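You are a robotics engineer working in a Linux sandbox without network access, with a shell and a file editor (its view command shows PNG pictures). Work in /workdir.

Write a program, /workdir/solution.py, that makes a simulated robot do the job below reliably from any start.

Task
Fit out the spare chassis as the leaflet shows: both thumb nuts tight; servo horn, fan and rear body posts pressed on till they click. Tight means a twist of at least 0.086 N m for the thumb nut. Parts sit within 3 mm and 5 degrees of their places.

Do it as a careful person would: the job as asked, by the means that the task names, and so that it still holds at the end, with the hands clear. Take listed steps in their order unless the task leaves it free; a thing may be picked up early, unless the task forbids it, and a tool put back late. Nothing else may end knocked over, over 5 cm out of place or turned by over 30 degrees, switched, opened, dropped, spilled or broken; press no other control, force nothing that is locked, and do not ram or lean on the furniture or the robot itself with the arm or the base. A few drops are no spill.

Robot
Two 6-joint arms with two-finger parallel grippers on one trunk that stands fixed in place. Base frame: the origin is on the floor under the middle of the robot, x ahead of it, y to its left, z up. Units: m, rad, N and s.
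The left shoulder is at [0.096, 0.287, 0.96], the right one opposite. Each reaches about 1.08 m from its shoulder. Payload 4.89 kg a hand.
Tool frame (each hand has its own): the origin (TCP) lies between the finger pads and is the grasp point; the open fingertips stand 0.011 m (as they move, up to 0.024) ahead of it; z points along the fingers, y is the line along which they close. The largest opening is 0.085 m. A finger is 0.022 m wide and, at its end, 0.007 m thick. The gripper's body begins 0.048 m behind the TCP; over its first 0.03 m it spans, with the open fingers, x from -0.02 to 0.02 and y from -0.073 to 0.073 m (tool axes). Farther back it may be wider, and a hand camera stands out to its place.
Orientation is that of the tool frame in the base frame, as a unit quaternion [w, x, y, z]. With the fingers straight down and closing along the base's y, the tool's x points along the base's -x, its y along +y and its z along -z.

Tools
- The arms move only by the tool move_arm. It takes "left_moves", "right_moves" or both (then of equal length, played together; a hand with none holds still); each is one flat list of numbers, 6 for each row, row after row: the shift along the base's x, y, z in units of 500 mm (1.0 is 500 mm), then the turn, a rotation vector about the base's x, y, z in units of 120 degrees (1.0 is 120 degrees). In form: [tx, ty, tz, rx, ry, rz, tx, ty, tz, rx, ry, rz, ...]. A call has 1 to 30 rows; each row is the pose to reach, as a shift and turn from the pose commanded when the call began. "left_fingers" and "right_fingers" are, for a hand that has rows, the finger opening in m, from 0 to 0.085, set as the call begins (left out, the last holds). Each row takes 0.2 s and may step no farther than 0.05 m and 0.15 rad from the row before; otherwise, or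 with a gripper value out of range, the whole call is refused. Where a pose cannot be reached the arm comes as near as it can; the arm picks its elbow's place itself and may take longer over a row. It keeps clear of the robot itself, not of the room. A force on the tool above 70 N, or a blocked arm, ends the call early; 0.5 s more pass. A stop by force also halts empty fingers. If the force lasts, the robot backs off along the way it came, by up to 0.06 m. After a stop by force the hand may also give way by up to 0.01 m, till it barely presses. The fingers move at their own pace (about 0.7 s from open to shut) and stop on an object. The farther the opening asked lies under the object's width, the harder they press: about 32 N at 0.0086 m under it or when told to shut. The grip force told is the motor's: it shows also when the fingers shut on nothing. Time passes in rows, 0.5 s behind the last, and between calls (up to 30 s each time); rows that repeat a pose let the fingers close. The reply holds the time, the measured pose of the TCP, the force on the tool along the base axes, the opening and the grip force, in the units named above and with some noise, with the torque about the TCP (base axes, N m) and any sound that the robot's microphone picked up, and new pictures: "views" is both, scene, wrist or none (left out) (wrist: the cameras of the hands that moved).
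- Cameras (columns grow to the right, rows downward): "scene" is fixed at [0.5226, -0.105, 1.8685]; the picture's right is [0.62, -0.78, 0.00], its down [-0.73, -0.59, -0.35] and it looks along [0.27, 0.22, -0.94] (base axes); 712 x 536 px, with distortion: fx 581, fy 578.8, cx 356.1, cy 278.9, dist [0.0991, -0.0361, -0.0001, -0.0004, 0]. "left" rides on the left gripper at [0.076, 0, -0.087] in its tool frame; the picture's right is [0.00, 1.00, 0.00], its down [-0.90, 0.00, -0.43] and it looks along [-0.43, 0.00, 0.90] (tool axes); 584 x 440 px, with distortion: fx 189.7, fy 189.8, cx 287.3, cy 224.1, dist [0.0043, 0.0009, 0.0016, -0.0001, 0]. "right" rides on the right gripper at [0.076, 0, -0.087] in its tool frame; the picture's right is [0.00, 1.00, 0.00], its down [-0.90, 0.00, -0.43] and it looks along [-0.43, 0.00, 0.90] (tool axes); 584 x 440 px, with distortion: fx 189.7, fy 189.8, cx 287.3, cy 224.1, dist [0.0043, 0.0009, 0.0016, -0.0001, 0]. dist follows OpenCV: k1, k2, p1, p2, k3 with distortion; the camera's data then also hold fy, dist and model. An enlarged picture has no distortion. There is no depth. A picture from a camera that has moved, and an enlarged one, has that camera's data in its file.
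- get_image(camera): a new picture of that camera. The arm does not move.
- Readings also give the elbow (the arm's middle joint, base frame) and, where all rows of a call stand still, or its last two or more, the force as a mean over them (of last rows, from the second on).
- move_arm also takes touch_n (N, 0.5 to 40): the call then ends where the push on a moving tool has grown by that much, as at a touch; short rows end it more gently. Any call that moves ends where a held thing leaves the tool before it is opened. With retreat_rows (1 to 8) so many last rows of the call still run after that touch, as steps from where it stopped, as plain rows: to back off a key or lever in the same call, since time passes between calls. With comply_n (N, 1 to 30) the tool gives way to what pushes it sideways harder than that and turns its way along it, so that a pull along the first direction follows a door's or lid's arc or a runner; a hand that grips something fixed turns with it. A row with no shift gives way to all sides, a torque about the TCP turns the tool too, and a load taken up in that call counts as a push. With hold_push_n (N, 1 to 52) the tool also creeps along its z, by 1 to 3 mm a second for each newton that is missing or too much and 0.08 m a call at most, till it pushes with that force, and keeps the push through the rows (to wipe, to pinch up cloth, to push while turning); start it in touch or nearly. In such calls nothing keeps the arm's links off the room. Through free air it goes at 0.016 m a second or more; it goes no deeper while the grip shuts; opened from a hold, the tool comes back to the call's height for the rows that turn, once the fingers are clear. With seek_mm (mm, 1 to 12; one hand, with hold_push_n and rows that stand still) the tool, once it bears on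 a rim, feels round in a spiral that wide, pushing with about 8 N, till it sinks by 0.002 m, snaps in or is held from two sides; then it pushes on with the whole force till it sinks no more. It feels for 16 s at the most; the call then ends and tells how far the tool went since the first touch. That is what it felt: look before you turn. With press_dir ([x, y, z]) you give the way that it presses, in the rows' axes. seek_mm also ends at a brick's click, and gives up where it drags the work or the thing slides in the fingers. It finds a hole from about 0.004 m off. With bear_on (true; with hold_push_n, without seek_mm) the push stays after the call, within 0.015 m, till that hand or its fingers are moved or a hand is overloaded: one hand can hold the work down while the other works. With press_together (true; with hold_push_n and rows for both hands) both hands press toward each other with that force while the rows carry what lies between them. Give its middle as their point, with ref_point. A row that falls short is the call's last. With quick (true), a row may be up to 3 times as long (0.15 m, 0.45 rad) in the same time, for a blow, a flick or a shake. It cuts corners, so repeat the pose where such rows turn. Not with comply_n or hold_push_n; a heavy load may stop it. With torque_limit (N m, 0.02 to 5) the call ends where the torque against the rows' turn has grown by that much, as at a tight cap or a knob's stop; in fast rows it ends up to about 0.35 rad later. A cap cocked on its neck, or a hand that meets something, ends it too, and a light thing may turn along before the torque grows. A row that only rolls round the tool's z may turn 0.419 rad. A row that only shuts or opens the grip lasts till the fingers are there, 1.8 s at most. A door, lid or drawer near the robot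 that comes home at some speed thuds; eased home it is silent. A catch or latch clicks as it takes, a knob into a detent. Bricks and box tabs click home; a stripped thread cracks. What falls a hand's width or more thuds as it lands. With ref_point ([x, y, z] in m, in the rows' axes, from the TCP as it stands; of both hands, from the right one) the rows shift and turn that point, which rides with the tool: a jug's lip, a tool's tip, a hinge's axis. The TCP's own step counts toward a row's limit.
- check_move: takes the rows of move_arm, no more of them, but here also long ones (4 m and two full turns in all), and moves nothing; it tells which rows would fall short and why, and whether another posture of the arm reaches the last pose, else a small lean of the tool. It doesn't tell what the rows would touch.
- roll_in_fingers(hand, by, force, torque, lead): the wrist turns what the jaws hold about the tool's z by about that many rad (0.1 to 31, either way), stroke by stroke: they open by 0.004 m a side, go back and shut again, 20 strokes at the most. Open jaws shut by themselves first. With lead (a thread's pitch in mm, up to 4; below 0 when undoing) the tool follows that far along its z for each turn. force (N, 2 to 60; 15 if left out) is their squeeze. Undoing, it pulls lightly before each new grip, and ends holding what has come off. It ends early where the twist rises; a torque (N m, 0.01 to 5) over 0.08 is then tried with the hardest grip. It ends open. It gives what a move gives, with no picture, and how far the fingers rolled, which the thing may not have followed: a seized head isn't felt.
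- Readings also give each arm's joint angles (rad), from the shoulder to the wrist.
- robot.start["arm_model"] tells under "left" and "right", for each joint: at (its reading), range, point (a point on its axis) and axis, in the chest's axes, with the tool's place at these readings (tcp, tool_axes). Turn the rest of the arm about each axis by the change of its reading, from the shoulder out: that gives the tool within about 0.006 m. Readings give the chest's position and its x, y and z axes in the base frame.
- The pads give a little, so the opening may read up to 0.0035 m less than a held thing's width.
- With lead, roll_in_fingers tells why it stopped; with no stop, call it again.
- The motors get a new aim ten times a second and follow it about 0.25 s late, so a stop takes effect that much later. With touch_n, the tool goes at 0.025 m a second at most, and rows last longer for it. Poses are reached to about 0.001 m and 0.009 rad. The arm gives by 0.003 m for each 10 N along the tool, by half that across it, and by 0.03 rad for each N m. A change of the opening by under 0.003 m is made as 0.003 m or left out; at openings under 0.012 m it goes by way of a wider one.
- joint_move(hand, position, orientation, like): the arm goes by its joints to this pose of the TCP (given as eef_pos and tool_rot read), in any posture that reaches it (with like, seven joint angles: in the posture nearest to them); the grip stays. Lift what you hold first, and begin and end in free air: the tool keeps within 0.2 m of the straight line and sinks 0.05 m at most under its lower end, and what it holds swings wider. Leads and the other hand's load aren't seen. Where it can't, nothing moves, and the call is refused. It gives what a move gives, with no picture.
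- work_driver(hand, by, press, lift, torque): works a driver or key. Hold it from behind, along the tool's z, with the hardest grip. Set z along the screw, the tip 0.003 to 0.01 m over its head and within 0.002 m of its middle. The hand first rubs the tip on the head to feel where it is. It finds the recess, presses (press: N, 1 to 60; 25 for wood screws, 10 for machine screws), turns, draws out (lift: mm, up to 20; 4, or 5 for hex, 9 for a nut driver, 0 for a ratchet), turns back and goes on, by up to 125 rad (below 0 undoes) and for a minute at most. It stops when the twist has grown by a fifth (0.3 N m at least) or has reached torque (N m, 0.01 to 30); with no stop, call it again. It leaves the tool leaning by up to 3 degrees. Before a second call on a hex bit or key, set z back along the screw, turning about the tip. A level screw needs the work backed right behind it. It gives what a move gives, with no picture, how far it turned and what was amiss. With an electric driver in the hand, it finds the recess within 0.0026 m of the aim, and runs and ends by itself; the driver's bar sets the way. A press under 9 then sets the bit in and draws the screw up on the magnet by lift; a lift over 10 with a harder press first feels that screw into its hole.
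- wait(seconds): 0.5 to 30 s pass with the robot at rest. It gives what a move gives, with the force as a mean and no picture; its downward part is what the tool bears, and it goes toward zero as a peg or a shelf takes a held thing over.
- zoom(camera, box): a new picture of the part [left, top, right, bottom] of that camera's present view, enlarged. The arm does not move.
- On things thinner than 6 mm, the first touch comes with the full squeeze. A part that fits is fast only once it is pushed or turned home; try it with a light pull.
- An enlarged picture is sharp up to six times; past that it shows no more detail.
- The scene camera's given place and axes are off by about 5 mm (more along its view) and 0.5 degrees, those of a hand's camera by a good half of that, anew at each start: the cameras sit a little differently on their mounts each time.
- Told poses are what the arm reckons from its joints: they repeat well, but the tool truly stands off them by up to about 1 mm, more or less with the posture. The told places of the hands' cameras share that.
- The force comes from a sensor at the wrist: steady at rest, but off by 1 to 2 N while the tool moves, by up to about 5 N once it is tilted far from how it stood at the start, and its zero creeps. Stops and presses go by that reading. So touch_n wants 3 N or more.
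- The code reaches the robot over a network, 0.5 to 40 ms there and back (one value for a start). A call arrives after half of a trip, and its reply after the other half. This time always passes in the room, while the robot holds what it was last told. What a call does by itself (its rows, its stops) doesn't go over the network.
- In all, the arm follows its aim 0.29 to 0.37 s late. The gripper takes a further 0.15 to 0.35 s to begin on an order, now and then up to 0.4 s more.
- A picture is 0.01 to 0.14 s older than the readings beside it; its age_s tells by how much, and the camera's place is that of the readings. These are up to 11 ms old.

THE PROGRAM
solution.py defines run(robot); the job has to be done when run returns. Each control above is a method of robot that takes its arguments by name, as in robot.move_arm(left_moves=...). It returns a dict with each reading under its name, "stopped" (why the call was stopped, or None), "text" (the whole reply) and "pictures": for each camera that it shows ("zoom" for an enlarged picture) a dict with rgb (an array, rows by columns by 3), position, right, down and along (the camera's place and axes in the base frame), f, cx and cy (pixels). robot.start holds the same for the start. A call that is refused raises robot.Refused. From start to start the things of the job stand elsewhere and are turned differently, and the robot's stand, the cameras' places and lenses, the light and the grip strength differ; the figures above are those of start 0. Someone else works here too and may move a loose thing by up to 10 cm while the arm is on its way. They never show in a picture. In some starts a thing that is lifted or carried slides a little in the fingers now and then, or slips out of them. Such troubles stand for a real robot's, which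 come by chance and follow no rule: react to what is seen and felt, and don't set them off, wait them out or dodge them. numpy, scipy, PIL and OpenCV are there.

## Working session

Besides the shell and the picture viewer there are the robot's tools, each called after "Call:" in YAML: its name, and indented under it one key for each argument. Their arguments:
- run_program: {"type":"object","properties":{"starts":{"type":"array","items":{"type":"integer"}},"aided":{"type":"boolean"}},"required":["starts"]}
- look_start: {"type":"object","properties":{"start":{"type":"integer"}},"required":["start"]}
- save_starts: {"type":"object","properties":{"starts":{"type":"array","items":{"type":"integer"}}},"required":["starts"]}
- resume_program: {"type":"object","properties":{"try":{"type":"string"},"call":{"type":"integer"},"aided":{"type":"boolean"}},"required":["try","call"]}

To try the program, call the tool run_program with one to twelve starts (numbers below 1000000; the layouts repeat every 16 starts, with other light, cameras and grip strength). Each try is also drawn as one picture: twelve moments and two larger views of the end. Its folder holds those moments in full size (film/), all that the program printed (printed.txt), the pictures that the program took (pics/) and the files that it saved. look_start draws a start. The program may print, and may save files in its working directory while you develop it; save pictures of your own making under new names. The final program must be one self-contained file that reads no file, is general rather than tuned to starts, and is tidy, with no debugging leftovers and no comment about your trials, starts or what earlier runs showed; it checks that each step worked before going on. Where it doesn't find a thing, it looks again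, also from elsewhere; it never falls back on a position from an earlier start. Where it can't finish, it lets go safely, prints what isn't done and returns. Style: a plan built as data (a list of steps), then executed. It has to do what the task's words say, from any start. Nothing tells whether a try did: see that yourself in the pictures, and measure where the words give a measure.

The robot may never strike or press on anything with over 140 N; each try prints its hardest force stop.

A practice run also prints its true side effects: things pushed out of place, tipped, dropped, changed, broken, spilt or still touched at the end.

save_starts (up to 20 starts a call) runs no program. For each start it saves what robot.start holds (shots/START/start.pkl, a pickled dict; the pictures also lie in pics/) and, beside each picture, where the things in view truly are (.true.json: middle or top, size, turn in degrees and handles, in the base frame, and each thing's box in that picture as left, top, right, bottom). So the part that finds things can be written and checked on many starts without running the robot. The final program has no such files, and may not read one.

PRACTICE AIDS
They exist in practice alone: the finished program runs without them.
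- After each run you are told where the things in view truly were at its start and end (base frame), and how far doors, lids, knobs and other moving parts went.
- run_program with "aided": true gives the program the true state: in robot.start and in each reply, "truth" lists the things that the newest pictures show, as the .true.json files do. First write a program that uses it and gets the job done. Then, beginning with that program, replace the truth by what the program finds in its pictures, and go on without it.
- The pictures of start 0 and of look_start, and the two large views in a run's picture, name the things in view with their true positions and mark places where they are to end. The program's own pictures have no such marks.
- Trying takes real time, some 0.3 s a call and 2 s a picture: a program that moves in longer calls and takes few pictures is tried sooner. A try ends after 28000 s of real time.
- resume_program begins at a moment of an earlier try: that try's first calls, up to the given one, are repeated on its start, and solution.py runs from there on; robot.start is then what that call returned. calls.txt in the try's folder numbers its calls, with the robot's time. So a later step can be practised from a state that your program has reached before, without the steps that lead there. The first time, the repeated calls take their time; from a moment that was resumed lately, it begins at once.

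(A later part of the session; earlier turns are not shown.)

```bash
cd /workdir && cat src/35_find.py src/60_bench.py
```

```text
# ---------------------------------------------------------------------------- finding things by colour

RING = LABELS["any"]
GOOD_MERIT = 0.85
BACK_OF_TABLE = 0.92


class Evidence:
    """What a view shows that the things already known do not explain."""

    def __init__(self, view, known, largest=None):
        self.view = view
        labels = np.zeros(view.rgb.shape[:2], np.uint8)
        for model, pose in known:
            view.paint(labels, model, pose)
        view.paint(labels, *view.fingers, colour="fingers")
        explained = np.take_along_axis(view.colours, labels[None], 0)
        self.hidden = self.clutter = labels == LABELS["fingers"]
        if largest:
            self.clutter = self.hidden | self.surroundings((labels == 0) & (explained[0] < 0.5), largest)
        layers = np.r_[view.colours[:RING] - explained, explained - 1, np.ones_like(explained)] * ~self.clutter
        self.layers = np.pad(layers, ((0, 0), (1, 1), (1, 1)))

    def surroundings(self, strange, largest):
        """The pixels off the mat, and those of bulky things at the back of the table."""
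        view = self.view
        familiar = cv2.morphologyEx((~strange & ~self.hidden).astype(np.uint8), cv2.MORPH_OPEN, np.ones((9, 9), np.uint8))
        if not familiar.any():
            return strange
        off_mat = cv2.fillConvexPoly(np.ones_like(familiar), cv2.convexHull(cv2.findNonZero(familiar)), 0)
        rows, columns = np.indices(strange.shape).reshape(2, -1)
        at_back = view.on_plane(np.c_[columns, rows], TABLE)[:, 0].reshape(strange.shape) > BACK_OF_TABLE
        span = int(largest * view.focal / (view.eye[2] - TABLE))
        bulky = cv2.morphologyEx(((strange | self.hidden) & at_back).astype(np.uint8) | off_mat, cv2.MORPH_OPEN,
                                 np.ones((span, span), np.uint8))
        bulky = cv2.dilate(bulky, np.ones((span // 3,) * 2, np.uint8)) & at_back
        return (bulky | cv2.dilate(off_mat, np.ones((9, 9), np.uint8))).astype(bool) & strange

    def template(self, kind, pose):
        """Sample pixels of a model and of a ring round it: class, place from its middle, area of each."""
        middle = apply(pose, kind.middle)
        scale = self.view.focal / max(self.view.depth(middle), 0.05)
        ring = int(np.clip(3 * MM * scale, 2, 12))
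        pixels = np.clip(self.view.project(apply(pose, kind.corners)), -self.view.size, 2 * self.view.size)
        corner = pixels.min(0) - ring - 1
        labels = np.zeros((np.ptp(pixels, axis=0)[::-1] + 2 * ring + 3).astype(int), np.uint8)
        self.view.paint(labels, kind.model, pose, corner)
        grown = cv2.dilate(labels, np.ones((2 * ring + 1,) * 2, np.uint8)) > 0
        stride = int(np.sqrt(grown.sum() / 500)) + 1
        rows, columns = np.nonzero((grown & (labels != RING))[::stride, ::stride])
        classes = labels[rows * stride, columns * stride]
        places = np.c_[columns, rows] * stride + corner - self.view.project(middle)
        return np.where(classes == 0, RING, classes), places, (stride / scale) ** 2

    def sample(self, classes, places, middles):
        pixels = np.clip((self.view.project(middles) + 1.5).astype(np.float32)[:, None] + places.astype(np.float32),
                         0, (self.view.size + 1).astype(np.float32)).astype(np.int32)
        return self.layers[classes, pixels[..., 1], pixels[..., 0]]


def placed(kind, rotation, middle):
    return make_pose(middle - rotation @ kind.middle, rotation)


def best_match(kind, evidence, rotation, middles):
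    """The score and pose of the best of these places for the model's middle."""
    total = np.zeros(len(middles))
    pose = placed(kind, rotation, middles.mean(0))
    for item in evidence:
        classes, places, area = item.template(kind, pose)
        total += item.sample(classes, places, middles).sum(1) * area
    return total.max(), placed(kind, rotation, middles[total.argmax()])


def match_quality(kind, evidence, pose):
    """Near 1 where a model explains its pixels and stands free, near 0 or below where it does not."""
    gain, seen = np.zeros(2), np.zeros(2)
    for item in evidence:
        classes, places, _ = item.template(kind, pose)
        middle, ring = apply(pose, kind.middle)[None], classes == RING
        gain += np.bincount(ring, item.sample(classes, places, middle)[0], 2) / max(len(ring), 1)
        seen += np.bincount(ring, item.sample(RING + 1, places, middle)[0], 2) / max(len(ring), 1)
    return gain / np.maximum(seen, 1e-6) @ [1, 0.7] * min(1.0, seen.sum() / 0.7)


def grid(spans, counts):
    return np.stack(np.meshgrid(*[np.linspace(-span, span, count) for span, count in zip(spans, counts)]), -1).reshape(-1, 3)


def attitudes(kind, tumbled):
    """Rotations worth trying: upright, or else lying any other way."""
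    count = 36 if kind.radius > 0.03 else 24
    if not tumbled:
        return turns_about_z(count)[:max(1, count // len(kind.symmetries))]
    sides = turns_about_z(4)[:max(1, 4 // len(kind.symmetries))]
    tilts = (25, 50, 75, 90, 110, 140, 180) if kind.symmetries is ROUND else (25, 55, 90, 115, 150, 180)
    return [yaw @ turn([tilt * DEG, 0, 0]) @ side for tilt in tilts for side in sides for yaw in turns_about_z(count)]


def scan(kind, evidence, around, radius, rotations, rises):
    """The best few poses with the middle near a place: lying on the table, or so far above the place."""
    step = max(radius / 8, min(kind.size.min() / 6, 4 * MM))
    offsets = grid((radius, radius, 0), (2 * int(radius / step) + 1,) * 2 + (1,)) + around * [1, 1, 0]
    matches = []
    for rotation in rotations:
        lying = TABLE - ((kind.corners - kind.middle) @ rotation[2]).min()
        heights = [lying] + [around[2] + rise for rise in rises if around[2] + rise > lying + 2 * MM]
        matches.append(best_match(kind, evidence, rotation, (offsets[:, None] + np.outer(heights, UP)).reshape(-1, 3)))
    return [pose for _, pose in sorted(matches, key=lambda match: -match[0])[:4]]


def polish(kind, evidence, pose, upright):
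    """Climbs to the best match near a pose."""
    for step in (4 * MM, 2 * MM, 1 * MM):
        angle = min(step / kind.radius * 1.5, 15 * DEG)
        turns = [np.eye(3)] + [turn(axis * angle * s) for axis in ([UP] if upright else np.eye(3)) for s in BOTH]
        offsets = grid((step, step, 0), (5, 5, 1)) if upright else grid((step,) * 3, (5, 5, 3))
        for _ in range(8):
            before = pose
            score, pose = max((best_match(kind, evidence, change @ pose[:3, :3], apply(pose, kind.middle) + offsets)
                               for change in turns), key=lambda match: match[0])
            pose = raised(pose, max(0.0, TABLE - 1.5 * MM - apply(pose, kind.corners)[:, 2].min()))
            if np.less(difference(before, pose), (0.6 * step, 1e-6)).all():
                break
    return score, pose


def key_patches(kind, item):
    """How much of a thing's key colour lies unexplained round each pixel, and the pixels where that peaks."""
    span = max(3, int(kind.size[:2].min() * 0.8 * item.view.focal / (item.view.eye[2] - TABLE)))
    level = cv2.blur(cv2.blur(np.maximum(item.layers[LABELS[kind.key], 1:-1, 1:-1], 0), (span, span)), (span, span))
    peaks = np.argwhere((level == cv2.dilate(level, np.ones((span, span), np.uint8))) & (level > 0.05))
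    return level, peaks[np.argsort(-level[tuple(peaks.T)])[:60], ::-1]


def likely_places(kind, evidence, on_table, ground):
    """Where the views agree on a patch of a thing's key colour, with something there for it to lie on."""
    levels, peaks = zip(*[key_patches(kind, item) for item in evidence])
    heights = TABLE + (kind.size.min() / 2 + np.arange(0, 0.08, 0.003) if kind.grips else kind.size[2:] / 2)
    found = []
    for item, pixels in zip(evidence, peaks):
        for pixel in pixels:
            ray = item.view.on_plane(np.tile(pixel, (len(heights), 1)), heights[:, None])
            hover = ray[:, 2] - ground(ray) - kind.size[2] / 2
            total, count = np.zeros((2, len(ray)))
            for other, level in zip(evidence, levels):
                spots = other.view.project(ray)
                columns, rows = np.clip(spots, 0, other.view.size - 1).astype(int).T
                seen = other.view.shows(spots, -1) & ~other.hidden[rows, columns]
                total, count = total + seen * np.sqrt(abs(level[rows, columns])), count + seen
            score = total / np.maximum(count, 1) - 0.5 * abs(hover) - (hover > 0.012)
            found.append((score.max(), ray[score.argmax()]))
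    chosen = []
    for _, place in sorted(found, key=lambda entry: -entry[0]):
        if on_table(place) and all(np.linalg.norm(place - other) > max(0.4 * kind.radius, 0.012) for other in chosen):
            chosen.append(place)
    return chosen


def search(kind, evidence, places, tumbled):
    """The matches for a thing at these places, best first: quality and pose."""
    matches = [(-1.0, None)]
    for place in places:
        near = [item for item in evidence if item.view.shows(item.view.project(place), -20)]
        rises = np.array([-6, 0, 6] if len(near) > 1 else [0]) * MM if kind.grips else []
        pose = scan(kind, near, place, max(0.55 * kind.radius, 0.012), attitudes(kind, tumbled), rises)[0]
        if match_quality(kind, near, pose) > matches[0][0] - 0.3:
            pose = polish(kind, near, pose, not tumbled)[1]
            matches = sorted(matches + [(match_quality(kind, near, pose), pose)], key=lambda match: -match[0])
    return [match for match in matches if match[0] > 0.05]


def fins_crosswise(views, pose):
    """Whether the speed control's fins run across the x of this pose."""
    along, across = 0.0, 0.0
    for view in views:
        top = apply(pose, grid((11 * MM, 11 * MM, 0), (60, 60, 1)) + UP * 18 * MM).reshape(60, 60, 3)
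        patch = cv2.remap(view.contrast.sum(2), view.project(top).astype(np.float32), None, cv2.INTER_LINEAR)
        along, across = along + patch.mean(0).var(), across + patch.mean(1).var()
    return along > across


def refine(kind, evidence, pose, others):
    """Fits a rough pose to the edges; gives a merit of up to about 1, and the pose."""
    spacing = max(0.6 * MM, kind.radius / 50)
    sights = [item.view.sight(kind.model, others + [item.view.fingers], spacing) for item in evidence]
    starts = [pose]
    if kind is CONTROL and fins_crosswise([item.view for item in evidence], pose):
        starts = [pose @ make_pose(rotation=spin(np.pi / 2))]
    if tilt_of(pose) < 20 * DEG:
        level = placed(kind, swing(starts[0][:3, 2], UP) @ starts[0][:3, :3], apply(pose, kind.middle))
        starts += [level] + [raised(level, TABLE - level[2, 3])] * int(level[2, 3] < TABLE + 4 * MM)
    slacks = ((3, 3, 3, 10, 10, 10), (3, 3, 3, 0.02, 0.02, 10), (3, 3, 0.1, 0.02, 0.02, 10))
    fits = [fit_edges(sights, start, slack) for start, slack in zip(starts, slacks)]
    hardly_tilted = len(fits) > 1 and tilt_of(fits[0][0]) * kind.radius < 0.9 * MM
    bonuses = (-0.15 * hardly_tilted - 0.08 * round(tilt_of(pose) / (90 * DEG)), 0.03, 0.06)
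    return max(((0.6 * (share + bonus) + 0.5 * match_quality(kind, evidence, pose), pose)
                for (pose, share), bonus in zip(fits, bonuses)), key=lambda match: match[0])


def locate(kind, evidence, guess, others, radius):
    """The exact pose of a part that close views show near a guess: merit and pose."""
    middle, rises = apply(guess, kind.middle), np.array([-7, 0, 7, 14]) * MM
    best = refine(kind, evidence, polish(kind, evidence, guess, False)[1], others)
    for tumbled in (False, True):
        if best[0] < GOOD_MERIT or (kind is SERVO and not tumbled):
            for pose in scan(kind, evidence, middle, radius, attitudes(kind, tumbled), rises)[:4 if tumbled else 2]:
                best = max(best, refine(kind, evidence, polish(kind, evidence, pose, False)[1], others),
                           key=lambda match: match[0])
    if tilt_of(best[1]) > 135 * DEG:
        twins = [refine(kind, evidence, kind.overturned(best[1], thickness), others) for thickness in (2.5 * MM, None)]
        best = max(best, *twins, key=lambda match: match[0])
    return best


# ---------------------------------------------------------------------------- the plan

@dataclass
class Step:
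    """One part to fit: its place on the chassis (mm, degrees) and how it is made fast.

    entry is how far above its place it first meets what takes it, and proud how far above it
    may stand when the fingers let go; it then slides, or is screwed, the rest of the way. A part
    that sits on another names that one's kind as its base, and its place is in that one's frame.
    A nut's yaw is where the fingers begin each stroke, so as to pass the shock absorber.
    """
    name: str
    kind: Kind
    position: tuple
    entry: float
    fastening: str = "rest"
    yaw: float = 0.0
    base: Kind = CHASSIS
    proud: float = 0.0

    @property
    def place(self):
        return make_pose(np.array(self.position) * MM, spin(self.yaw * DEG))


PLAN = [
    Step("steering servo", SERVO, (-66.1, 45, 3), 12),
    Step("servo horn", HORN, (-10, 0, 36.5), 4.5, "click", base=SERVO),
    Step("speed control", CONTROL, (32.2, 45, 3), 4),
    Step("receiver", RECEIVER, (-15, 45, 3), 4),
    Step("fan", FAN, (0, 0, 18), 3, "click", base=CONTROL),
    Step("front battery pack", PACK, (-36.2, -46.5, 3), 4),
    Step("rear battery pack", PACK, (36.2, -46.5, 3), 4),
    Step("battery strap", STRAP, (0, -46.5, 26), 12),
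    Step("front thumb nut", NUT, (-81.1, -46.5, 28.5), 9.5, "screw", yaw=18, proud=5),
    Step("rear thumb nut", NUT, (81.1, -46.5, 28.5), 9.5, "screw", yaw=50, proud=5),
    Step("foam bumper", BUMPER, (-179.1, 0, 3), 69, "slide", proud=9),
    Step("bumper plate", PLATE, (-174.1, 0, 25), 47, yaw=90),
    Step("motor side body post", POST, (158.2, 27, 44), 10, "click"),
    Step("battery side body post", POST, (158.2, -27, 44), 10, "click"),
]
SEARCH_ORDER = [CHASSIS, WIDE_STAND, NARROW_STAND, BUMPER, PACK, PACK, STRAP, PLATE, SERVO, CONTROL, RECEIVER,
                FAN, HORN, POST, POST, NUT, NUT]


# ---------------------------------------------------------------------------- what is where

@dataclass(eq=False)
class Thing:
    """pose is None while it is not known; step is set once it is in its place, held while it is in a hand."""
    kind: Kind
    pose: np.ndarray = None
    step: Step = None
    held: np.ndarray = None
    edges: tuple = None
    failed_grasps: list = field(default_factory=list)

    @property
    def middle(self):
        return apply(self.pose, self.kind.middle)

    def box(self, margin):
        """Points round the thing, for framing a picture."""
        return (apply(self.pose, self.kind.corners)[:, None] + grid((margin, margin, 0), (2, 2, 1))).reshape(-1, 3)

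    def is_near(self, other):
        return np.linalg.norm(self.middle - other.middle) < self.kind.radius + other.kind.radius + 0.05

    def off_by(self, place):
        """Distance and angle from a place, whichever way round the thing may sit there."""
        if self.kind.symmetries is ROUND:
            return difference(self.pose, place)[0], tilt_of(inverse(place) @ self.pose)
        return min((difference(self.pose, place @ make_pose(rotation=symmetry)) for symmetry in self.kind.symmetries),
                   key=lambda gap: gap[1])


def tipped(kind, rests, tips):
    """Poses that touch the table at upright resting poses, tipped in each of these ways; overturned ones hang just above."""
    return [rest @ make_pose(UP * (5 * MM * (tip[2, 2] < -0.6) - (kind.corners @ tip[2]).min()), tip)
            for rest in rests for tip in tips]


def tip_of(pose):
    return levelled(pose, TABLE)[:3, :3].T @ pose[:3, :3]


def ways_to_leave(part):
    """Ways to tip a part as it is left on the mat, best first: so that it ends upright, on its side, or as it is."""
    kind, tilt = part.kind, tilt_of(part.pose) / DEG
    breadths = kind.size[[Y, X]]
    toppling = np.arctan(breadths / kind.size[Z]) / DEG
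    for angle in (88,) if kind is POST else (0, 15, 30, 42, 52) + (90, 108, 135) * int(tilt > 135):
        axes = np.flatnonzero(angle < toppling - 4 if angle < 80 else breadths < 0.05)
        if len(axes) and angle < max(tilt, 1) + 90 * (kind is POST):
            yield [turn(np.eye(3)[axis] * s * angle * DEG) for axis in axes for s in BOTH][:4 if angle else 1]
    yield [tip_of(part.pose)]


def cheapest(routes):
    return min(filter(None, routes), key=lambda route: route.cost, default=None)


class Bench:
    """The things on the table, as last seen."""

    def __init__(self):
        self.things = [Thing(kind) for kind in SEARCH_ORDER]
        self.chassis = self.things[0]
        self.mat = None
        self.clutter = np.full(np.array(MAP_SHAPE) // 10, TABLE, np.float32)

    def known(self, *without, near=None):
        """Placed models, from the lowest up; with near, only those about that thing."""
        things = [thing for thing in self.things
                  if thing.pose is not None and thing not in without and (near is None or thing.is_near(near))]
        things.sort(key=lambda thing: (bool(thing.kind.grips), thing.pose[2, 3]))
        return [(thing.kind.model, thing.pose) for thing in things]

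    def relief(self, *without):
        return Relief(self.known(*without), self.clutter)

    def on_table(self, place, margin=0.0):
        return cv2.pointPolygonTest(self.mat, (float(place[0]), float(place[1])), True) > margin

    def base_of(self, step):
        return next(thing for thing in self.things if thing.kind is step.base)

    def place_of(self, step):
        return self.base_of(step).pose @ step.place

    def riders(self, base):
        """The parts that have been fitted on a thing."""
        return [thing for thing in self.things if thing.step and (base is self.chassis or thing.step.base is base.kind)]

    def move(self, thing, pose):
        for rider in self.riders(thing):
            rider.pose = pose @ inverse(thing.pose) @ rider.pose
        thing.pose = pose

    def matches(self, thing, views, tumbled=False):
        """Where views show something like this thing, best first: quality and pose."""
        kind, unsure = thing.kind, [thing] + self.riders(thing)
        largest = 0.07 if kind.grips else 1 if kind is CHASSIS else 0.12
        evidence = [Evidence(view, self.known(*unsure), largest) for view in views]
        places = likely_places(kind, evidence, self.on_table, self.relief(*unsure).ground)
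        return search(kind, evidence, places[:5 if tumbled else 12], tumbled)

    def map_mat(self, views):
        places = []
        for view in views:
            teal = cv2.erode((view.colours[LABELS["mat"]] > 0.5).astype(np.uint8), np.ones((7, 7), np.uint8))
            places.append(view.on_plane(np.argwhere(teal)[::7, ::-1], TABLE)[:, :2])
        self.mat = cv2.convexHull(np.concatenate(places).astype(np.float32))

    def map_clutter(self, views):
        """Takes all the back of the table for a wall where no view shows it free."""
        places = np.moveaxis(np.indices(self.clutter.shape), 0, -1) * 10 * MM + MAP_CORNER + 5 * MM
        places = np.dstack([places, np.full(self.clutter.shape, TABLE)])
        free = places[..., 0] < BACK_OF_TABLE + 0.04
        for view in views:
            pixels = view.project(places)
            columns, rows = np.moveaxis(np.clip(pixels, 0, view.size - 1).astype(int), -1, 0)
            free |= view.shows(pixels) & ~Evidence(view, self.known(), 0.07).clutter[rows, columns]
        self.clutter[:] = np.where(free, TABLE, TABLE + 0.35)

    def resting_places(self, relief, kind, arms, towards):
        """Poses, upright on the bare mat, where one of the arms can take a part with the fingers straight down."""
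        spots = grid((0.16, 0.5, 0), (17, 51, 1)) + [0.78, 0.15, TABLE]
        spots = spots[[self.on_table(spot, kind.radius * 0.6 + 0.025) for spot in spots]]
        hands = np.array([make_pose(spot, DOWN) for spot in spots])
        spots = spots[np.min([arm.posture(hands)[0] for arm in arms], 0) < 0.76]
        footprint = grid((*kind.size[:2] / 2 + 0.022, 0), (13, 13, 1)) + kind.middle * [1, 1, 0]
        poses = []
        for rotation in turns_about_z(24):
            bare = spots[(relief.coarse[cells(spots[:, None] + footprint @ rotation.T, 10)] < TABLE + MM).all(1)]
            chosen = []
            for spot in bare[np.argsort(np.linalg.norm(bare - towards, axis=1))]:
                if len(chosen) < 14 and all(np.linalg.norm(spot - other) > 0.07 for other in chosen):
                    chosen.append(spot)
            poses += [make_pose(spot, rotation) for spot in chosen]
        return poses

    def place_aside(self, arm, part):
        """The nearest free spot where a held part can be put down just as it hangs in the hand."""
        relief, pose = self.relief(part), arm.pose @ part.held
        targets = tipped(part.kind, self.resting_places(relief, part.kind, [arm], pose[:3, 3]), [tip_of(pose)])
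        for target in sorted(targets, key=lambda target: np.dot(difference(target, pose), (1, 0.1))):
            hand = raised(target @ inverse(part.held), 0.01)
            if arm.reaches(hand) and relief.links_clear(arm, hand) and relief.crowding(hand, arm.width + 8 * MM) < np.inf:
                return target
        raise Trouble(f"there is no room to put the {part.kind.name} down")

    def route(self, arms, part, step):
        """The best way on for a part, and whether it leads to the part's place or to a stop on the mat."""
        kind, relief, place = part.kind, self.relief(part), self.place_of(step)
        places = [place @ make_pose(UP * step.proud * MM, symmetry) for symmetry in kind.symmetries]
        limits = FITTING_POST if kind is POST else FITTING
        lift = max(CARRY_HEIGHT - place[2, 3], (step.entry + 15) * MM)

        def direct(thing):
            return cheapest(best_route(arm, relief, thing, places, 0, limits, lift) for arm in arms)

        route = direct(part)
        if route:
            return route, True
        above = make_pose(place[:3, 3] + UP * lift, DOWN)
        finishers = [arm for arm in arms if arm.posture(above)[0] < MAX_STRETCH] or arms
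        rests = self.resting_places(relief, kind, finishers, (part.middle + place[:3, 3]) / 2)
        for tips in ways_to_leave(part):
            targets = tipped(kind, rests, tips)
            for _ in range(3):
                costs = [2 * np.linalg.norm(target[:3, 3] - place[:3, 3]) for target in targets]
                route = targets and cheapest(best_route(arm, relief, part, targets, costs, LEAVING, 0.09) for arm in arms)
                if not route:
                    break
                if (tilt_of(route.target) > DEG and kind is not POST) or direct(Thing(kind, route.target)):
                    return route, False
                targets = [target for target in targets if difference(target, route.target)[0] > 0.04]
        raise Trouble(f"there is no way to take the {kind.name}")
```

```bash
cd /workdir && cat src/20_models.py src/50_plan.py
```

```text
# ---------------------------------------------------------------------------- models
# A part's origin is under its middle. The chassis has x to the rear and y to the motor's side.

BOTH = (1, -1)


def servo_model():
    body = rect(40, 20, 1.4)
    return [Solid("black", prism(body, 0, 33.8, 0.8)), Solid("red", prism(body, 12, 23), tint=True),
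            Solid("black", prism(body, 23, 33.4), tint=True), Solid("black", prism(rect(53.8, 17.9, 2), 25, 27.3, 0.4)),
            Solid("black", prism(circle(14.6, -10), 33, 36, 0.4)), Solid("gold", prism(circle(5.9, -10), 35, 41, 0.7))]


def horn_model():
    return [Solid("purple", prism(circle(15), 0, 11, 0.6)),
            Solid("purple", prism(np.r_[circle(11.4), circle(6.6, 0, -21.7)], 6, 10, 0.4)),
            rough("steel", prism(circle(5.6), 10.5, 12, 0.6)), rough("steel", prism(circle(4.6, 0, -21), 11, 15.8, 1.3))]


def control_model():
    sink = rect(37.2, 35.2, 2)
    ridges = [rect(2.4, 21.5, x=16.2 * s) for s in BOTH] + [rect(21.5, 2.4, y=16.2 * s) for s in BOTH]
    return ([Solid("black", prism(rect(38, 36, 2), 0, 11, 0.6)), rough("mirror", prism(sink, 11, 17.8)),
             Solid("steel", flat(sink, 17.8))] + [rough("steel", prism(ridge, 17, 21)) for ridge in ridges])


def receiver_model():
    return [Solid("green", prism(rect(34, 26, 1.8), 0, 17, 0.75))]


def fan_model():
    return [Solid("yellow", prism(rect(29.5, 29.5, 2.7), 0, 11.7, 0.4)), Solid("black", flat(circle(26.7), 11.7))]


def pack_model():
    cells = np.r_[circle(23.1, 23, 11.55), circle(23.1, -23, 11.55)]
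    return [Solid("orange", along_y(prism(cells, -21.95, 21.95, 1.2))), Solid("white", flat(rect(44.4, 30.4), 23.1))]


def ribbed_model(colour, outline, thickness, rib, hole, hole_x):
    return ([Solid(colour, prism(outline, 0, thickness, 0.4))]
            + [Solid("any", flat(circle(hole, hole_x * s), thickness)) for s in BOTH]
            + [Solid(colour, prism(rect(rib, 12, 2), 1.2, 12, 0.9)), Solid(colour, flat(rect(rib - 1, 11, 1.5), 12))])


def nut_model():
    return [Solid("gold", np.r_[prism(circle(14.6), 0, 11, 0.5), prism(circle(15.9), 1.3, 9.8)]),
            Solid("any", flat(circle(5.9), 11))]


def bumper_model():
    y = np.linspace(-74, 74, 15)
    outline = np.r_[np.c_[-21 + 20.4 * abs(y / 74) ** 2.41, y], rect(6, 148, 3, 18)]
    return [Solid("foam", prism(outline, 0, 22, 0.8))] + [Solid("black", flat(circle(7.5, 5, 28 * s), 22)) for s in BOTH]


def post_model():
    return [rough("any", prism(circle(6), -10, 0.1)), Solid("white", prism(circle(12.8), 0, 9.6, 0.3)),
            Solid("white", prism(circle(7.3), 1, 53.2, 1.4))]


def pocket_model(colour, x, y, length, width, end_wall, side_wall, height):
    walls = ([rect(1.6, end_wall, x=x + s * (length / 2 + 0.8), y=y) for s in BOTH]
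             + [rect(side_wall, 1.6, x=x, y=y + s * (width / 2 + 0.8)) for s in BOTH])
    return [Solid(colour, prism(wall, 2, height, 0.3)) for wall in walls]


def axle_model(end):
    x, solids = 129.2 * end, []
    for s in BOTH:
        tower = [(0, 28), (17 * s, 28), (35 * s, 59), (33 * s, 63), (28 * s, 63), (0, 48)]
        solids += [rough("any", prism([(x - 18, 15 * s), (x + 18, 15 * s), (x + 8, 72 * s), (x - 8, 72 * s)], 5, 10)),
                   rough("any", rod((x, 12 * s, 20), (x, 70 * s, 20), 3.5)),
                   Solid("steel", rod((x, 70 * s, 20), (x, 93.8 * s, 20), 4)),
                   Solid("purple", along_y(prism(circle(13.3, x, 20, 6), *sorted((79.2 * s, 83.9 * s))))),
                   Solid("black", prism(rect(13.9, 10, 2, x, 74 * s), 4.5, 35.6, 1)),
                   Solid("blue", prism(rect(35.2, 7, 1, x, 11.5 * s), 2, 31.8, 1)),
                   Solid("steel", rod((x, 14.8 * s, 33.1), (x, 72 * s, 37.1), 3.1)),
                   rough("any", rod((107.8 * end, 55.5 * s, 15.5), (107.8 * end, 29.7 * s, 56.7), 14)),
                   rough("black", along_x(prism(tower, 114.3 * end - 1.6, 114.3 * end + 1.6)))]
    return solids + [Solid("white", along_y(prism(circle(32.3, x, 20), -5, 5)))]


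def chassis_model():
    nose = mirrored([(-198.1, 33.9), (-191, 56.9), (-187.5, 60), (-163.5, 60), (-160.3, 58.1), (-150.6, 28)])
    deck = mirrored([(-105.4, 27), (-94.7, 71), (-91.1, 74), (96.9, 74), (100.7, 71), (109.5, 27)])
    solids = [rough("black", prism(rect(320, 44), 0, 3)), Solid("carbon", prism(nose, 0, 3, 0.3)),
              Solid("carbon", prism(deck, 0, 3, 0.3)), Solid("carbon", prism(rect(40, 43.2, 3, 146.1), 0, 3, 0.3))]
    solids += pocket_model("blue", -66.1, 45, 41.8, 22.1, 11.7, 31.7, 15)
    solids += pocket_model("black", -15, 45, 35.7, 27.6, 17.9, 26.2, 6.8)
    solids += pocket_model("black", 32.2, 44.9, 39.6, 37.5, 27.6, 31.3, 6.8)
    for s in BOTH:
        solids += pocket_model("black", 36.3 * s, -46.6, 70, 46.5, 37, 60.3, 6.8)
        solids += [Solid("blue", prism(circle(7.4, 81.1 * s, -46.5), 2, 26, 0.4)),
                   Solid("steel", prism(circle(4, 81.1 * s, -46.5), 20, 37.9, 0.7))]
    solids += [Solid("black", prism(rect(164.4, 13.9, 2, -26.1), 26.2, 28.6, 0.3)),
               Solid("black", along_y(prism(circle(30.9, 80.1, 22.1, 32), 63, 72, 0.5))),
               Solid("red", along_y(prism(circle(36.1, 80.1, 22.1, 32), 14.1, 64, 0.5))),
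               Solid("blue", prism(rect(39.6, 4.8, 1, 80.1, 11.5), 2, 40.7, 1)),
               rough("cream", along_y(prism(circle(47, 82, 29, 32), 2, 8.7)))]
    solids += axle_model(-1) + axle_model(1)
    for s in BOTH:
        solids += [Solid("black", prism(rect(17.8, 21.6, 2, 156.2, 23 * s), 26.1, 32.2, 0.5)),
                   Solid("black", prism(circle(12.9, 158.2, 27 * s), 28, 44, 0.4)),
                   Solid("black", prism(circle(6, -174.1, 28 * s), 2, 72, 1.6))]
    return solids


def stand_model(plate, rests, pegs):
    return ([Solid("black", prism(plate, 0, 6, 0.4))] + [Solid("cream", prism(rest, 5, 16, 0.4)) for rest in rests]
            + [Solid("cream", prism(circle(diameter, x, y), 5, top, 0.3)) for diameter, x, y, top in pegs])


def fingertip(width):
    """How far the fingertips stand ahead of the TCP at this opening."""
    gap = width / MM
    return (np.sqrt(57.15 ** 2 - (gap / 2 - 5) ** 2) - 32.7 + 0.59 * (gap / 85) ** 2) * MM


PAD = np.array([(-10.93, -37.5), (10.93, -37.5)] + [(s * (5.93 + 5 * np.cos(angle)), 5 * np.sin(angle) - 5)
                                                   for s in BOTH for angle in np.linspace(0, 90, 5) * DEG])


@lru_cache(maxsize=64)
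def finger_model(width):
    tip, gap = fingertip(width) / MM, width / MM / 2
    solids = []
    for s in BOTH:
        def link(outline, breadth):
            return rough("any", along_x(prism(np.multiply(outline, [s, 1]), -breadth / 2, breadth / 2)))

        at = np.array([gap, tip])
        solids += [Solid("any", along_y(prism(PAD + [0, tip], *sorted((s * gap, s * (gap + 6.5)))))),
                   link(at + [(3, -7), (10, -7), (13.5, -11), (14.5, -36), (3, -36)], 16),
                   link(at + [(1.5, -40), (15, -36), (31, -46), (31, -57), (1.5, -50)], 28),
                   link(np.r_[circle(12, gap + 7.5, tip - 44.5, 8), circle(12, 13.2, -77.5, 8)], 39),
                   link(np.r_[circle(12, gap + 25.5, tip - 51, 8), [(64 + gap / 4, tip - 66), (60, -92), (20, -92)]], 28)]
    return solids


HAND_BODY = [rough("any", prism(rect(75, 76, 20), -100, -66)), rough("any", prism(circle(84), -200, -100)),
             rough("any", np.r_[prism(rect(36, 32, x=82), -116, -82), prism(rect(10, 16, x=38), -140, -124)])]


def turns_about_z(count):
    return [spin(2 * np.pi * step / count) for step in range(count)]


@dataclass(eq=False)
class Kind:
    """What a thing looks like and how it may be held.

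    key is its most telling colour. Each grip is the axis that the fingers close along, the block
    (middle, size, in mm) that they then bear on, and its slant about y in degrees. Makeshift grips
    only serve to fetch a part nearer or to turn it over. squash is how far a soft part is squeezed,
    and friction the push that the grip passes on without sliding.
    """
    name: str
    model: list
    key: str
    symmetries: list
    grips: list = field(default_factory=list)
    makeshift_grips: list = field(default_factory=list)
    squash: float = 0.0
    friction: float = 22.0

    @cached_property
    def corners(self):
        corners = np.concatenate([solid.corners for solid in self.model])
        return corners[ConvexHull(corners).vertices]

    @cached_property
    def size(self):
        return np.ptp(self.corners, axis=0)

    @cached_property
    def middle(self):
        return self.corners.min(0) + self.size / 2

    @property
    def radius(self):
        return np.linalg.norm(self.size) / 2

    def overturned(self, pose, thickness=None):
        """The pose upside down, with the lowest so much of the part in the same place."""
        return pose @ make_pose(UP * (thickness or self.size[Z]), turn([np.pi, 0, 0]))


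X, Y, Z = range(3)
ONE_WAY, TWO_WAY, FOUR_WAY, ROUND = map(turns_about_z, (1, 2, 4, 24))


def block_grips(middle, size, axes=(X, Y), slants=(0,)):
    return [(axis, middle, size, slant) for axis in axes for slant in slants]


CHASSIS = Kind("chassis", chassis_model(), "carbon", ONE_WAY)
WIDE_STAND = Kind("wide stand", stand_model(
    rect(199, 74, 3), [rect(8, 28, 0.5, 50 * s, 19.5) for s in BOTH],
    [(diameter, x, -19.5, top) for x in (-66, -22) for diameter, top in ((10.2, 14.5), (3, 19))]
    + [(13.3, x, -19.5, 17) for x in (22, 66)]), "black", ONE_WAY)
NARROW_STAND = Kind("narrow stand", stand_model(
    rect(159, 54, 3), [rect(6, 34, 0.5, x) for x in (14, 46)], [(11.2, -46.5, 0, 16)]), "black", ONE_WAY)
SERVO = Kind("steering servo", servo_model(), "black", ONE_WAY,
             block_grips((0, 0, 17), (38, 20, 33), [Y]) + block_grips((0, 0, 26), (53.8, 16, 3), [X]))
HORN = Kind("servo horn", horn_model(), "purple", ONE_WAY, block_grips((0, 0, 5.5), (15, 3, 10), [X]),
            block_grips((0, 0, 6), (12, 12, 12), [Z]), friction=10)
CONTROL = Kind("speed control", control_model(), "steel", TWO_WAY, block_grips((0, 0, 9), (38, 36, 18)))
RECEIVER = Kind("receiver", receiver_model(), "green", TWO_WAY, block_grips((0, 0, 8.5), (34, 26, 17)))
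FAN = Kind("fan", fan_model(), "yellow", FOUR_WAY, block_grips((0, 0, 5.85), (29.5, 29.5, 11.7), [Y]))
PACK = Kind("battery pack", pack_model(), "orange", TWO_WAY,
            block_grips((0, 0, 11.6), (60, 45, 23.2), [Y]) + block_grips((0, 0, 11.6), (69, 42, 5), [X]))
STRAP = Kind("battery strap", ribbed_model("blue", rect(180, 18, 5.5), 2.4, 80, 5, 81), "blue", TWO_WAY,
             block_grips((0, 0, 7.2), (78, 12, 9.6), [Y]),
             block_grips((0, 0, 6), (78, 12, 12), [Z]) + block_grips((0, 0, 1.2), (170, 18, 2.4), [Y]))
NUT = Kind("thumb nut", nut_model(), "gold", ROUND, block_grips((0, 0, 5.5), (3, 16, 10), [Y]))
BUMPER = Kind("foam bumper", bumper_model(), "foam", ONE_WAY, block_grips((0, 0, 11), (42, 30, 22), [X]),
              block_grips((0, 0, 11), (44.5, 30, 14), [X], (10, -10)) + block_grips((0, 0, 11), (46, 30, 9.6), [X], (16, -16))
              + block_grips((0, 0, 11), (38, 60, 22), [Z]), squash=9 * MM)
PLATE = Kind("bumper plate", ribbed_model("red", rect(78, 22, 5.3), 2.5, 31.6, 7.5, 28), "red", TWO_WAY,
             block_grips((0, 0, 7.25), (31.6, 12, 9.5)),
             block_grips((0, 0, 6), (30, 12, 12), [Z]) + block_grips((0, 0, 1.25), (78, 22, 2.5)))
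POST = Kind("body post", post_model(), "white", ROUND, block_grips((0, 0, 31), (3, 7.3, 42), [Y]))


# ---------------------------------------------------------------------------- planning grasps

MAP_CORNER, MAP_SHAPE = np.array([0.25, -0.85]), (1150, 1900)
SIDE_ROOM = ((1, 2.0), (2, 0.8), (3, 0.3), (5, 0.0))  # millimetres left beside the fingers, and their cost
CARRY_HEIGHT = TABLE + 0.085


def cells(points, size=1):
    index = ((points[..., :2] - MAP_CORNER) / (size * MM) + 0.5).astype(np.int32)
    return tuple(np.clip(index[..., axis], 0, MAP_SHAPE[axis] // size - 1) for axis in (0, 1))


def disc(radius):
    return (np.hypot(*np.mgrid[-radius:radius + 1, -radius:radius + 1]) <= radius + 0.3).astype(np.uint8)


@lru_cache(maxsize=64)
def hand_points(gap_mm):
    """Points on the fingertips' corners, all over the fingers, and on the rest of the hand."""
    fingers = finger_model(gap_mm * MM)
    tips = np.concatenate([solid.corners for solid in fingers if solid.exact])
    slim = [solid.surface((2 if solid.corners[:, 2].max() > fingertip(gap_mm * MM) - 0.02 else 4) * MM) for solid in fingers]
    return tips[tips[:, 2] > 0][::2], np.concatenate(slim), np.concatenate([solid.surface(7 * MM) for solid in HAND_BODY])


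class Relief:
    """The height of everything on the table, a cell to the millimetre."""

    def __init__(self, known, clutter):
        heights = np.kron(clutter, np.ones((10, 10), np.float32))
        for model, pose in known:
            for solid in model:
                if solid.has_body:
                    self.add(heights, solid, pose)
        self.widened = {room: cv2.dilate(heights, disc(room)) for room, _ in SIDE_ROOM}
        self.coarse = heights.reshape(-1, 10, MAP_SHAPE[1] // 10, 10).max((1, 3))
        self.for_travel = np.maximum(cv2.dilate(self.coarse, disc(1)), TABLE + 0.033)
        self.for_links = [(cv2.dilate(self.coarse, disc(radius)), below) for radius, below in ((4, 0.068), (7, 0.045))]

    @staticmethod
    def add(heights, solid, pose):
        rows, columns = cells(apply(pose, solid.corners))
        window = np.s_[rows.min():rows.max() + 1, columns.min():columns.max() + 1]
        places = np.moveaxis(np.mgrid[window], 0, -1) * MM + MAP_CORNER - pose[:2, 3]
        normals = solid.planes[:, :3] @ pose[:3, :3].T
        slopes = np.where(abs(normals[:, 2]) < 1e-4, 1e-4, normals[:, 2])
        levels = (0.2 * MM - solid.planes[:, 3] - places @ normals[:, :2].T) / slopes + pose[2, 3]
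        top, bottom = levels[..., slopes > 0].min(-1), levels[..., slopes < 0].max(-1)
        heights[window] = np.maximum(heights[window], np.where(top > bottom, top, 0))

    def ground(self, points):
        return self.widened[5][cells(points)]

    def above(self, points, room, margin=1.2 * MM):
        return (points[..., 2] > self.widened[room][cells(points)] + margin).all(-1)

    def links_clear(self, arm, poses):
        joints = arm.posture(poses)[2]
        return np.all([(joints[..., 2] > heights[cells(joints, 10)] + below).all(-1)
                       for heights, below in self.for_links], 0)

    def free(self, arm, poses, points):
        """At which poses the arm may travel, given points on its hand and load."""
        carried = points @ poses[:, :3, :3].swapaxes(1, 2) + poses[:, None, :3, 3]
        return ((carried[..., 2] > self.for_travel[cells(carried, 10)] + 0.012).all(1)
                & self.links_clear(arm, poses) & arm.reaches(poses))

    def crowding(self, pose, *gaps):
        """What it costs to have the hand here with these openings; infinite where it would touch."""
        points = [hand_points(round(gap / MM)) for gap in gaps]
        fingers = apply(pose, np.concatenate([part[1] for part in points]))
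        if not self.above(apply(pose, points[0][2]), 5, 4 * MM):
            return np.inf
        cost = next((cost for room, cost in SIDE_ROOM[::-1] if self.above(fingers, room)), np.inf)
        return cost + 0.3 * (not self.above(fingers, 1, 2.4 * MM))


@lru_cache(maxsize=None)
def grasps_of(kind, makeshift):
    """The ways to hold a part: poses of the TCP in its frame, widths, costs and families."""
    poses, widths, costs, families = [], [], [], []
    for grip in kind.grips + kind.makeshift_grips * makeshift:
        axis, middle, size, slant = grip
        block, size = make_pose(np.array(middle) * MM, turn([0, slant * DEG, 0])), np.array(size) * MM
        patch = grid(size / 2 * (np.arange(3) != axis), np.where(np.arange(3) == axis, 1, 17))
        area = np.prod(np.delete(size, axis))
        full_area = np.prod(np.minimum(np.delete(size, axis), (22 * MM, 14 * MM)))
        cost = 8 * size[axis] + 0.1 * abs(slant) + (grip not in kind.grips)
        for sign in BOTH[:2 if len(kind.symmetries) == 1 or axis == Z else 1]:
            for angle in np.arange(-180, 180, 7.5) * DEG:
                closing = np.eye(3)[axis] * sign
                along = turn(closing * angle) @ -np.eye(3)[Y if axis == Z else Z]
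                rotation = np.c_[np.cross(closing, along), closing, along]
                across, _, deep = (patch @ rotation).T
                for depth in np.arange(deep.min() + 4 * MM, min(deep.max() + 5 * MM, deep.min() + 0.04), 1.0 * MM):
                    for aside in np.array([0, 4, -4, 8, -8, 12, -12, 16, -16]) * MM:
                        outside = np.maximum(np.c_[abs(across - aside) - 5.9 * MM, deep - depth + 5 * MM], 0)
                        touched = (np.linalg.norm(outside, axis=1) < 5 * MM) & (deep > depth - 36 * MM)
                        hold = np.sqrt(touched.mean() * area / full_area)
                        if hold > 0.52:
                            off_centre = np.linalg.norm(patch[touched].mean(0)[:2])
                            tcp = aside * rotation[:, 0] + (depth - fingertip(size[axis])) * along
                            poses.append(block @ make_pose(tcp, rotation))
                            widths.append(size[axis])
                            costs.append(cost + 5 * max(0.0, 1 - hold) + 120 * off_centre + 20 * abs(aside))
                            families.append(hash((grip, sign, angle)))
    return tuple(map(np.array, (poses, widths, costs, families)))


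def lean_of(poses):
    return np.arccos(np.clip(-poses[..., 2, 2], -1, 1))


@dataclass
class Limits:
    """How a hand may stand at a part, in degrees, and the spare openings (m) that it may have, with their costs."""
    lean: float
    lean_cost: float
    slant: float
    spares: tuple = ((8 * MM, 0.0), (4 * MM, 0.1))


TAKING = Limits(62, 0.01, 33, ((12 * MM, 0.0), (8 * MM, 0.3), (5 * MM, 0.8)))
LEAVING, FITTING, FITTING_POST = Limits(62, 0.02, 47), Limits(16, 0.1, 10), Limits(50, 0.1, 10)


class Station:
    """The cost of having an arm's hand at a part, for every grasp and every pose the part may have."""

    def __init__(self, arm, relief, grasps, widths, poses, pose_costs, limits, lift):
        self.relief, self.spares = relief, limits.spares
        self.poses, self.grasps, self.widths = np.array(poses), grasps, widths
        axes = np.einsum("pk,gkj->gpj", self.poses[:, 2, :3], self.grasps[:, :3, :3])
        self.bounds = np.full(axes.shape[:2], np.inf)
        index = np.nonzero((-axes[..., Z] > np.cos(limits.lean * DEG)) & (abs(axes[..., Y]) < np.sin(limits.slant * DEG)))
        hands = self.poses[index[1]] @ self.grasps[index[0]]
        lifted = hands.copy()
        lifted[:, 2, 3] += lift
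        fit = arm.reaches(hands) & arm.reaches(lifted) & relief.links_clear(arm, hands)
        for width in np.unique(self.widths):
            chosen = fit & (self.widths[index[0]] == width)
            tips = hand_points(round(width / MM))[0] @ hands[chosen, :3, :3].swapaxes(1, 2) + hands[chosen, None, :3, 3]
            fit[chosen] = relief.above(tips, 1)
        stretch, roll, _ = arm.posture(hands)
        costs = (limits.lean_cost * lean_of(hands) / DEG + 30 * np.maximum(stretch - 0.775, 0) + 0.1 * abs(roll) ** 2 / 2
                 + np.broadcast_to(pose_costs, len(poses))[index[1]])
        self.bounds[index] = np.where(fit, costs, np.inf)

    def best(self, grasp):
        """Cost, pose of the part and opening of the fingers for the best way to use a grasp here."""
        best, width = (np.inf, None, None), self.widths[grasp]
        for option in np.argsort(self.bounds[grasp])[:40]:
            for spare, cost in self.spares:
                cost += self.bounds[grasp, option]
                if cost < best[0] and width + spare <= WIDE_OPEN:
                    cost += self.relief.crowding(self.poses[option] @ self.grasps[grasp], width, width + spare)
                    if cost < best[0]:
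                        best = (cost, self.poses[option], width + spare)
        return best


@dataclass
class Route:
    """How one arm takes a part from one pose to another."""
    cost: float
    arm: Arm
    family: int
    grasp: np.ndarray
    width: float
    source: np.ndarray
    opening: float
    target: np.ndarray
    release: float


def clears_part(kind, grasp, width):
    points = hand_points(round(width / MM) + 2)
    points = apply(grasp, np.concatenate(points[1:]))
    points = points[(abs(points - kind.middle) < kind.size / 2 + MM).all(1)]
    return not any(solid.contains(points, 0.7 * MM).any() for solid in kind.model if solid.has_body)


def best_route(arm, relief, part, targets, target_costs, limits, lift):
    """The cheapest grasp that serves both where a part is and at one of the targets, or None."""
    kind = part.kind
    poses, widths, costs, families = grasps_of(kind, limits is LEAVING)
    costs = costs + 0.8 * sum(families == family for family in part.failed_grasps)
    sources = [part.pose @ make_pose(rotation=symmetry) for symmetry in kind.symmetries]
    upward = np.unique(np.array(targets)[:, 2, :3].round(3), axis=0)
    usable = np.flatnonzero((poses[:, :3, 2] @ upward.T).min(1) < -np.cos(limits.lean * DEG))
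    source = Station(arm, relief, poses[usable], widths[usable], sources, 0, TAKING, 0.08)
    bounds = source.bounds.min(1) + costs[usable]
    order = np.argsort(bounds)[:np.isfinite(bounds).sum()]
    if limits is LEAVING:
        shortlist = {}
        for index, grasp in zip(order, usable[order]):
            members = shortlist.setdefault(families[grasp], [])
            if len(members) < 8 and clears_part(kind, poses[grasp], widths[grasp]) and source.best(index)[0] < np.inf:
                members.append(index)
        order = [index for members in shortlist.values() for index in members]
    if not len(order):
        return None
    usable, source.grasps, source.widths, source.bounds = (
        column[order] for column in (usable, source.grasps, source.widths, source.bounds))
    target = Station(arm, relief, source.grasps, source.widths, targets, target_costs, limits, lift)
    bounds = costs[usable] + source.bounds.min(1) + target.bounds.min(1)
    best = None
    for index in np.argsort(bounds)[:600]:
        grasp = usable[index]
        if bounds[index] >= (best.cost - 0.05 if best else np.inf):
            break
        if clears_part(kind, poses[grasp], widths[grasp]):
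            take = source.best(index)
            leave = target.best(index) if take[1] is not None else take
            cost = costs[grasp] + take[0] + leave[0]
            if cost < (best.cost if best else np.inf):
                best = Route(cost, arm, families[grasp], poses[grasp], widths[grasp], *take[1:], *leave[1:])
    return best


def thinned(points):
    return points[np.unique((points / (8 * MM)).round(), axis=0, return_index=True)[1]]


def way_to(arm, relief, goal, points):
    """Poses to pass on a free way to a goal: straight up, across, and straight down."""
    ends = []
    for pose in (arm.aim, goal):
        column = np.array([raised(pose, height) for height in np.arange(0, 0.2, 0.01)])
        usable = max(1, np.cumprod(arm.reaches(column)).sum())
        free = np.flatnonzero(relief.free(arm, column, points)[:usable])
        ends.append(column[free[0] if len(free) else usable - 1])
    lowest = min(max(end[2, 3] for end in ends), TABLE + 0.125)
    for pull in (0, 0.06, 0.14, 0.24):
        for level in (lowest, *(TABLE + np.array([0.125, 0.15, 0.18, 0.22, 0.3]))):
            over = [shifted(end, unit((arm.base - end[:3, 3]) * [1, 1, 0]) * pull + UP * max(0.0, level - end[2, 3]))
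                    for end in ends]
            stops = [ends[0], *over, ends[1]]
            poses = np.array([pose for start, end in zip(stops, stops[1:]) for pose in arm.path(start, end, 0.012)])
            away = np.min([np.linalg.norm(poses[:, :3, 3] - end[:3, 3], axis=1) for end in ends], 0) > 0.006
            if not away.any() or relief.free(arm, poses[away], points).all():
                return stops + [goal]
    raise Trouble(f"the {arm.name} arm has no free way")


def viewpoints(arm, relief, point, baseline, nearest):
    """Two poses of the hand, side by side, that look at a point from near by; or None."""
    heading = np.arctan2(*(point - arm.base)[1::-1])
    hand = thinned(np.concatenate(hand_points(85)[1:]))
    for lean in np.array([0, -12, -24, -36, -48]) * DEG:
        for distance in nearest + np.array([0, 0.03, 0.07]):
            for yaw in heading + np.array([0, 30, -30]) * DEG:
                rotation = tool_turn(yaw, lean)
                pair = np.array([make_pose(point - rotation @ (0.005, 0, distance) + s * 0.045 * baseline, rotation)
                                 for s in BOTH])
                if relief.free(arm, pair, hand).all():
                    return pair
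    return None
```

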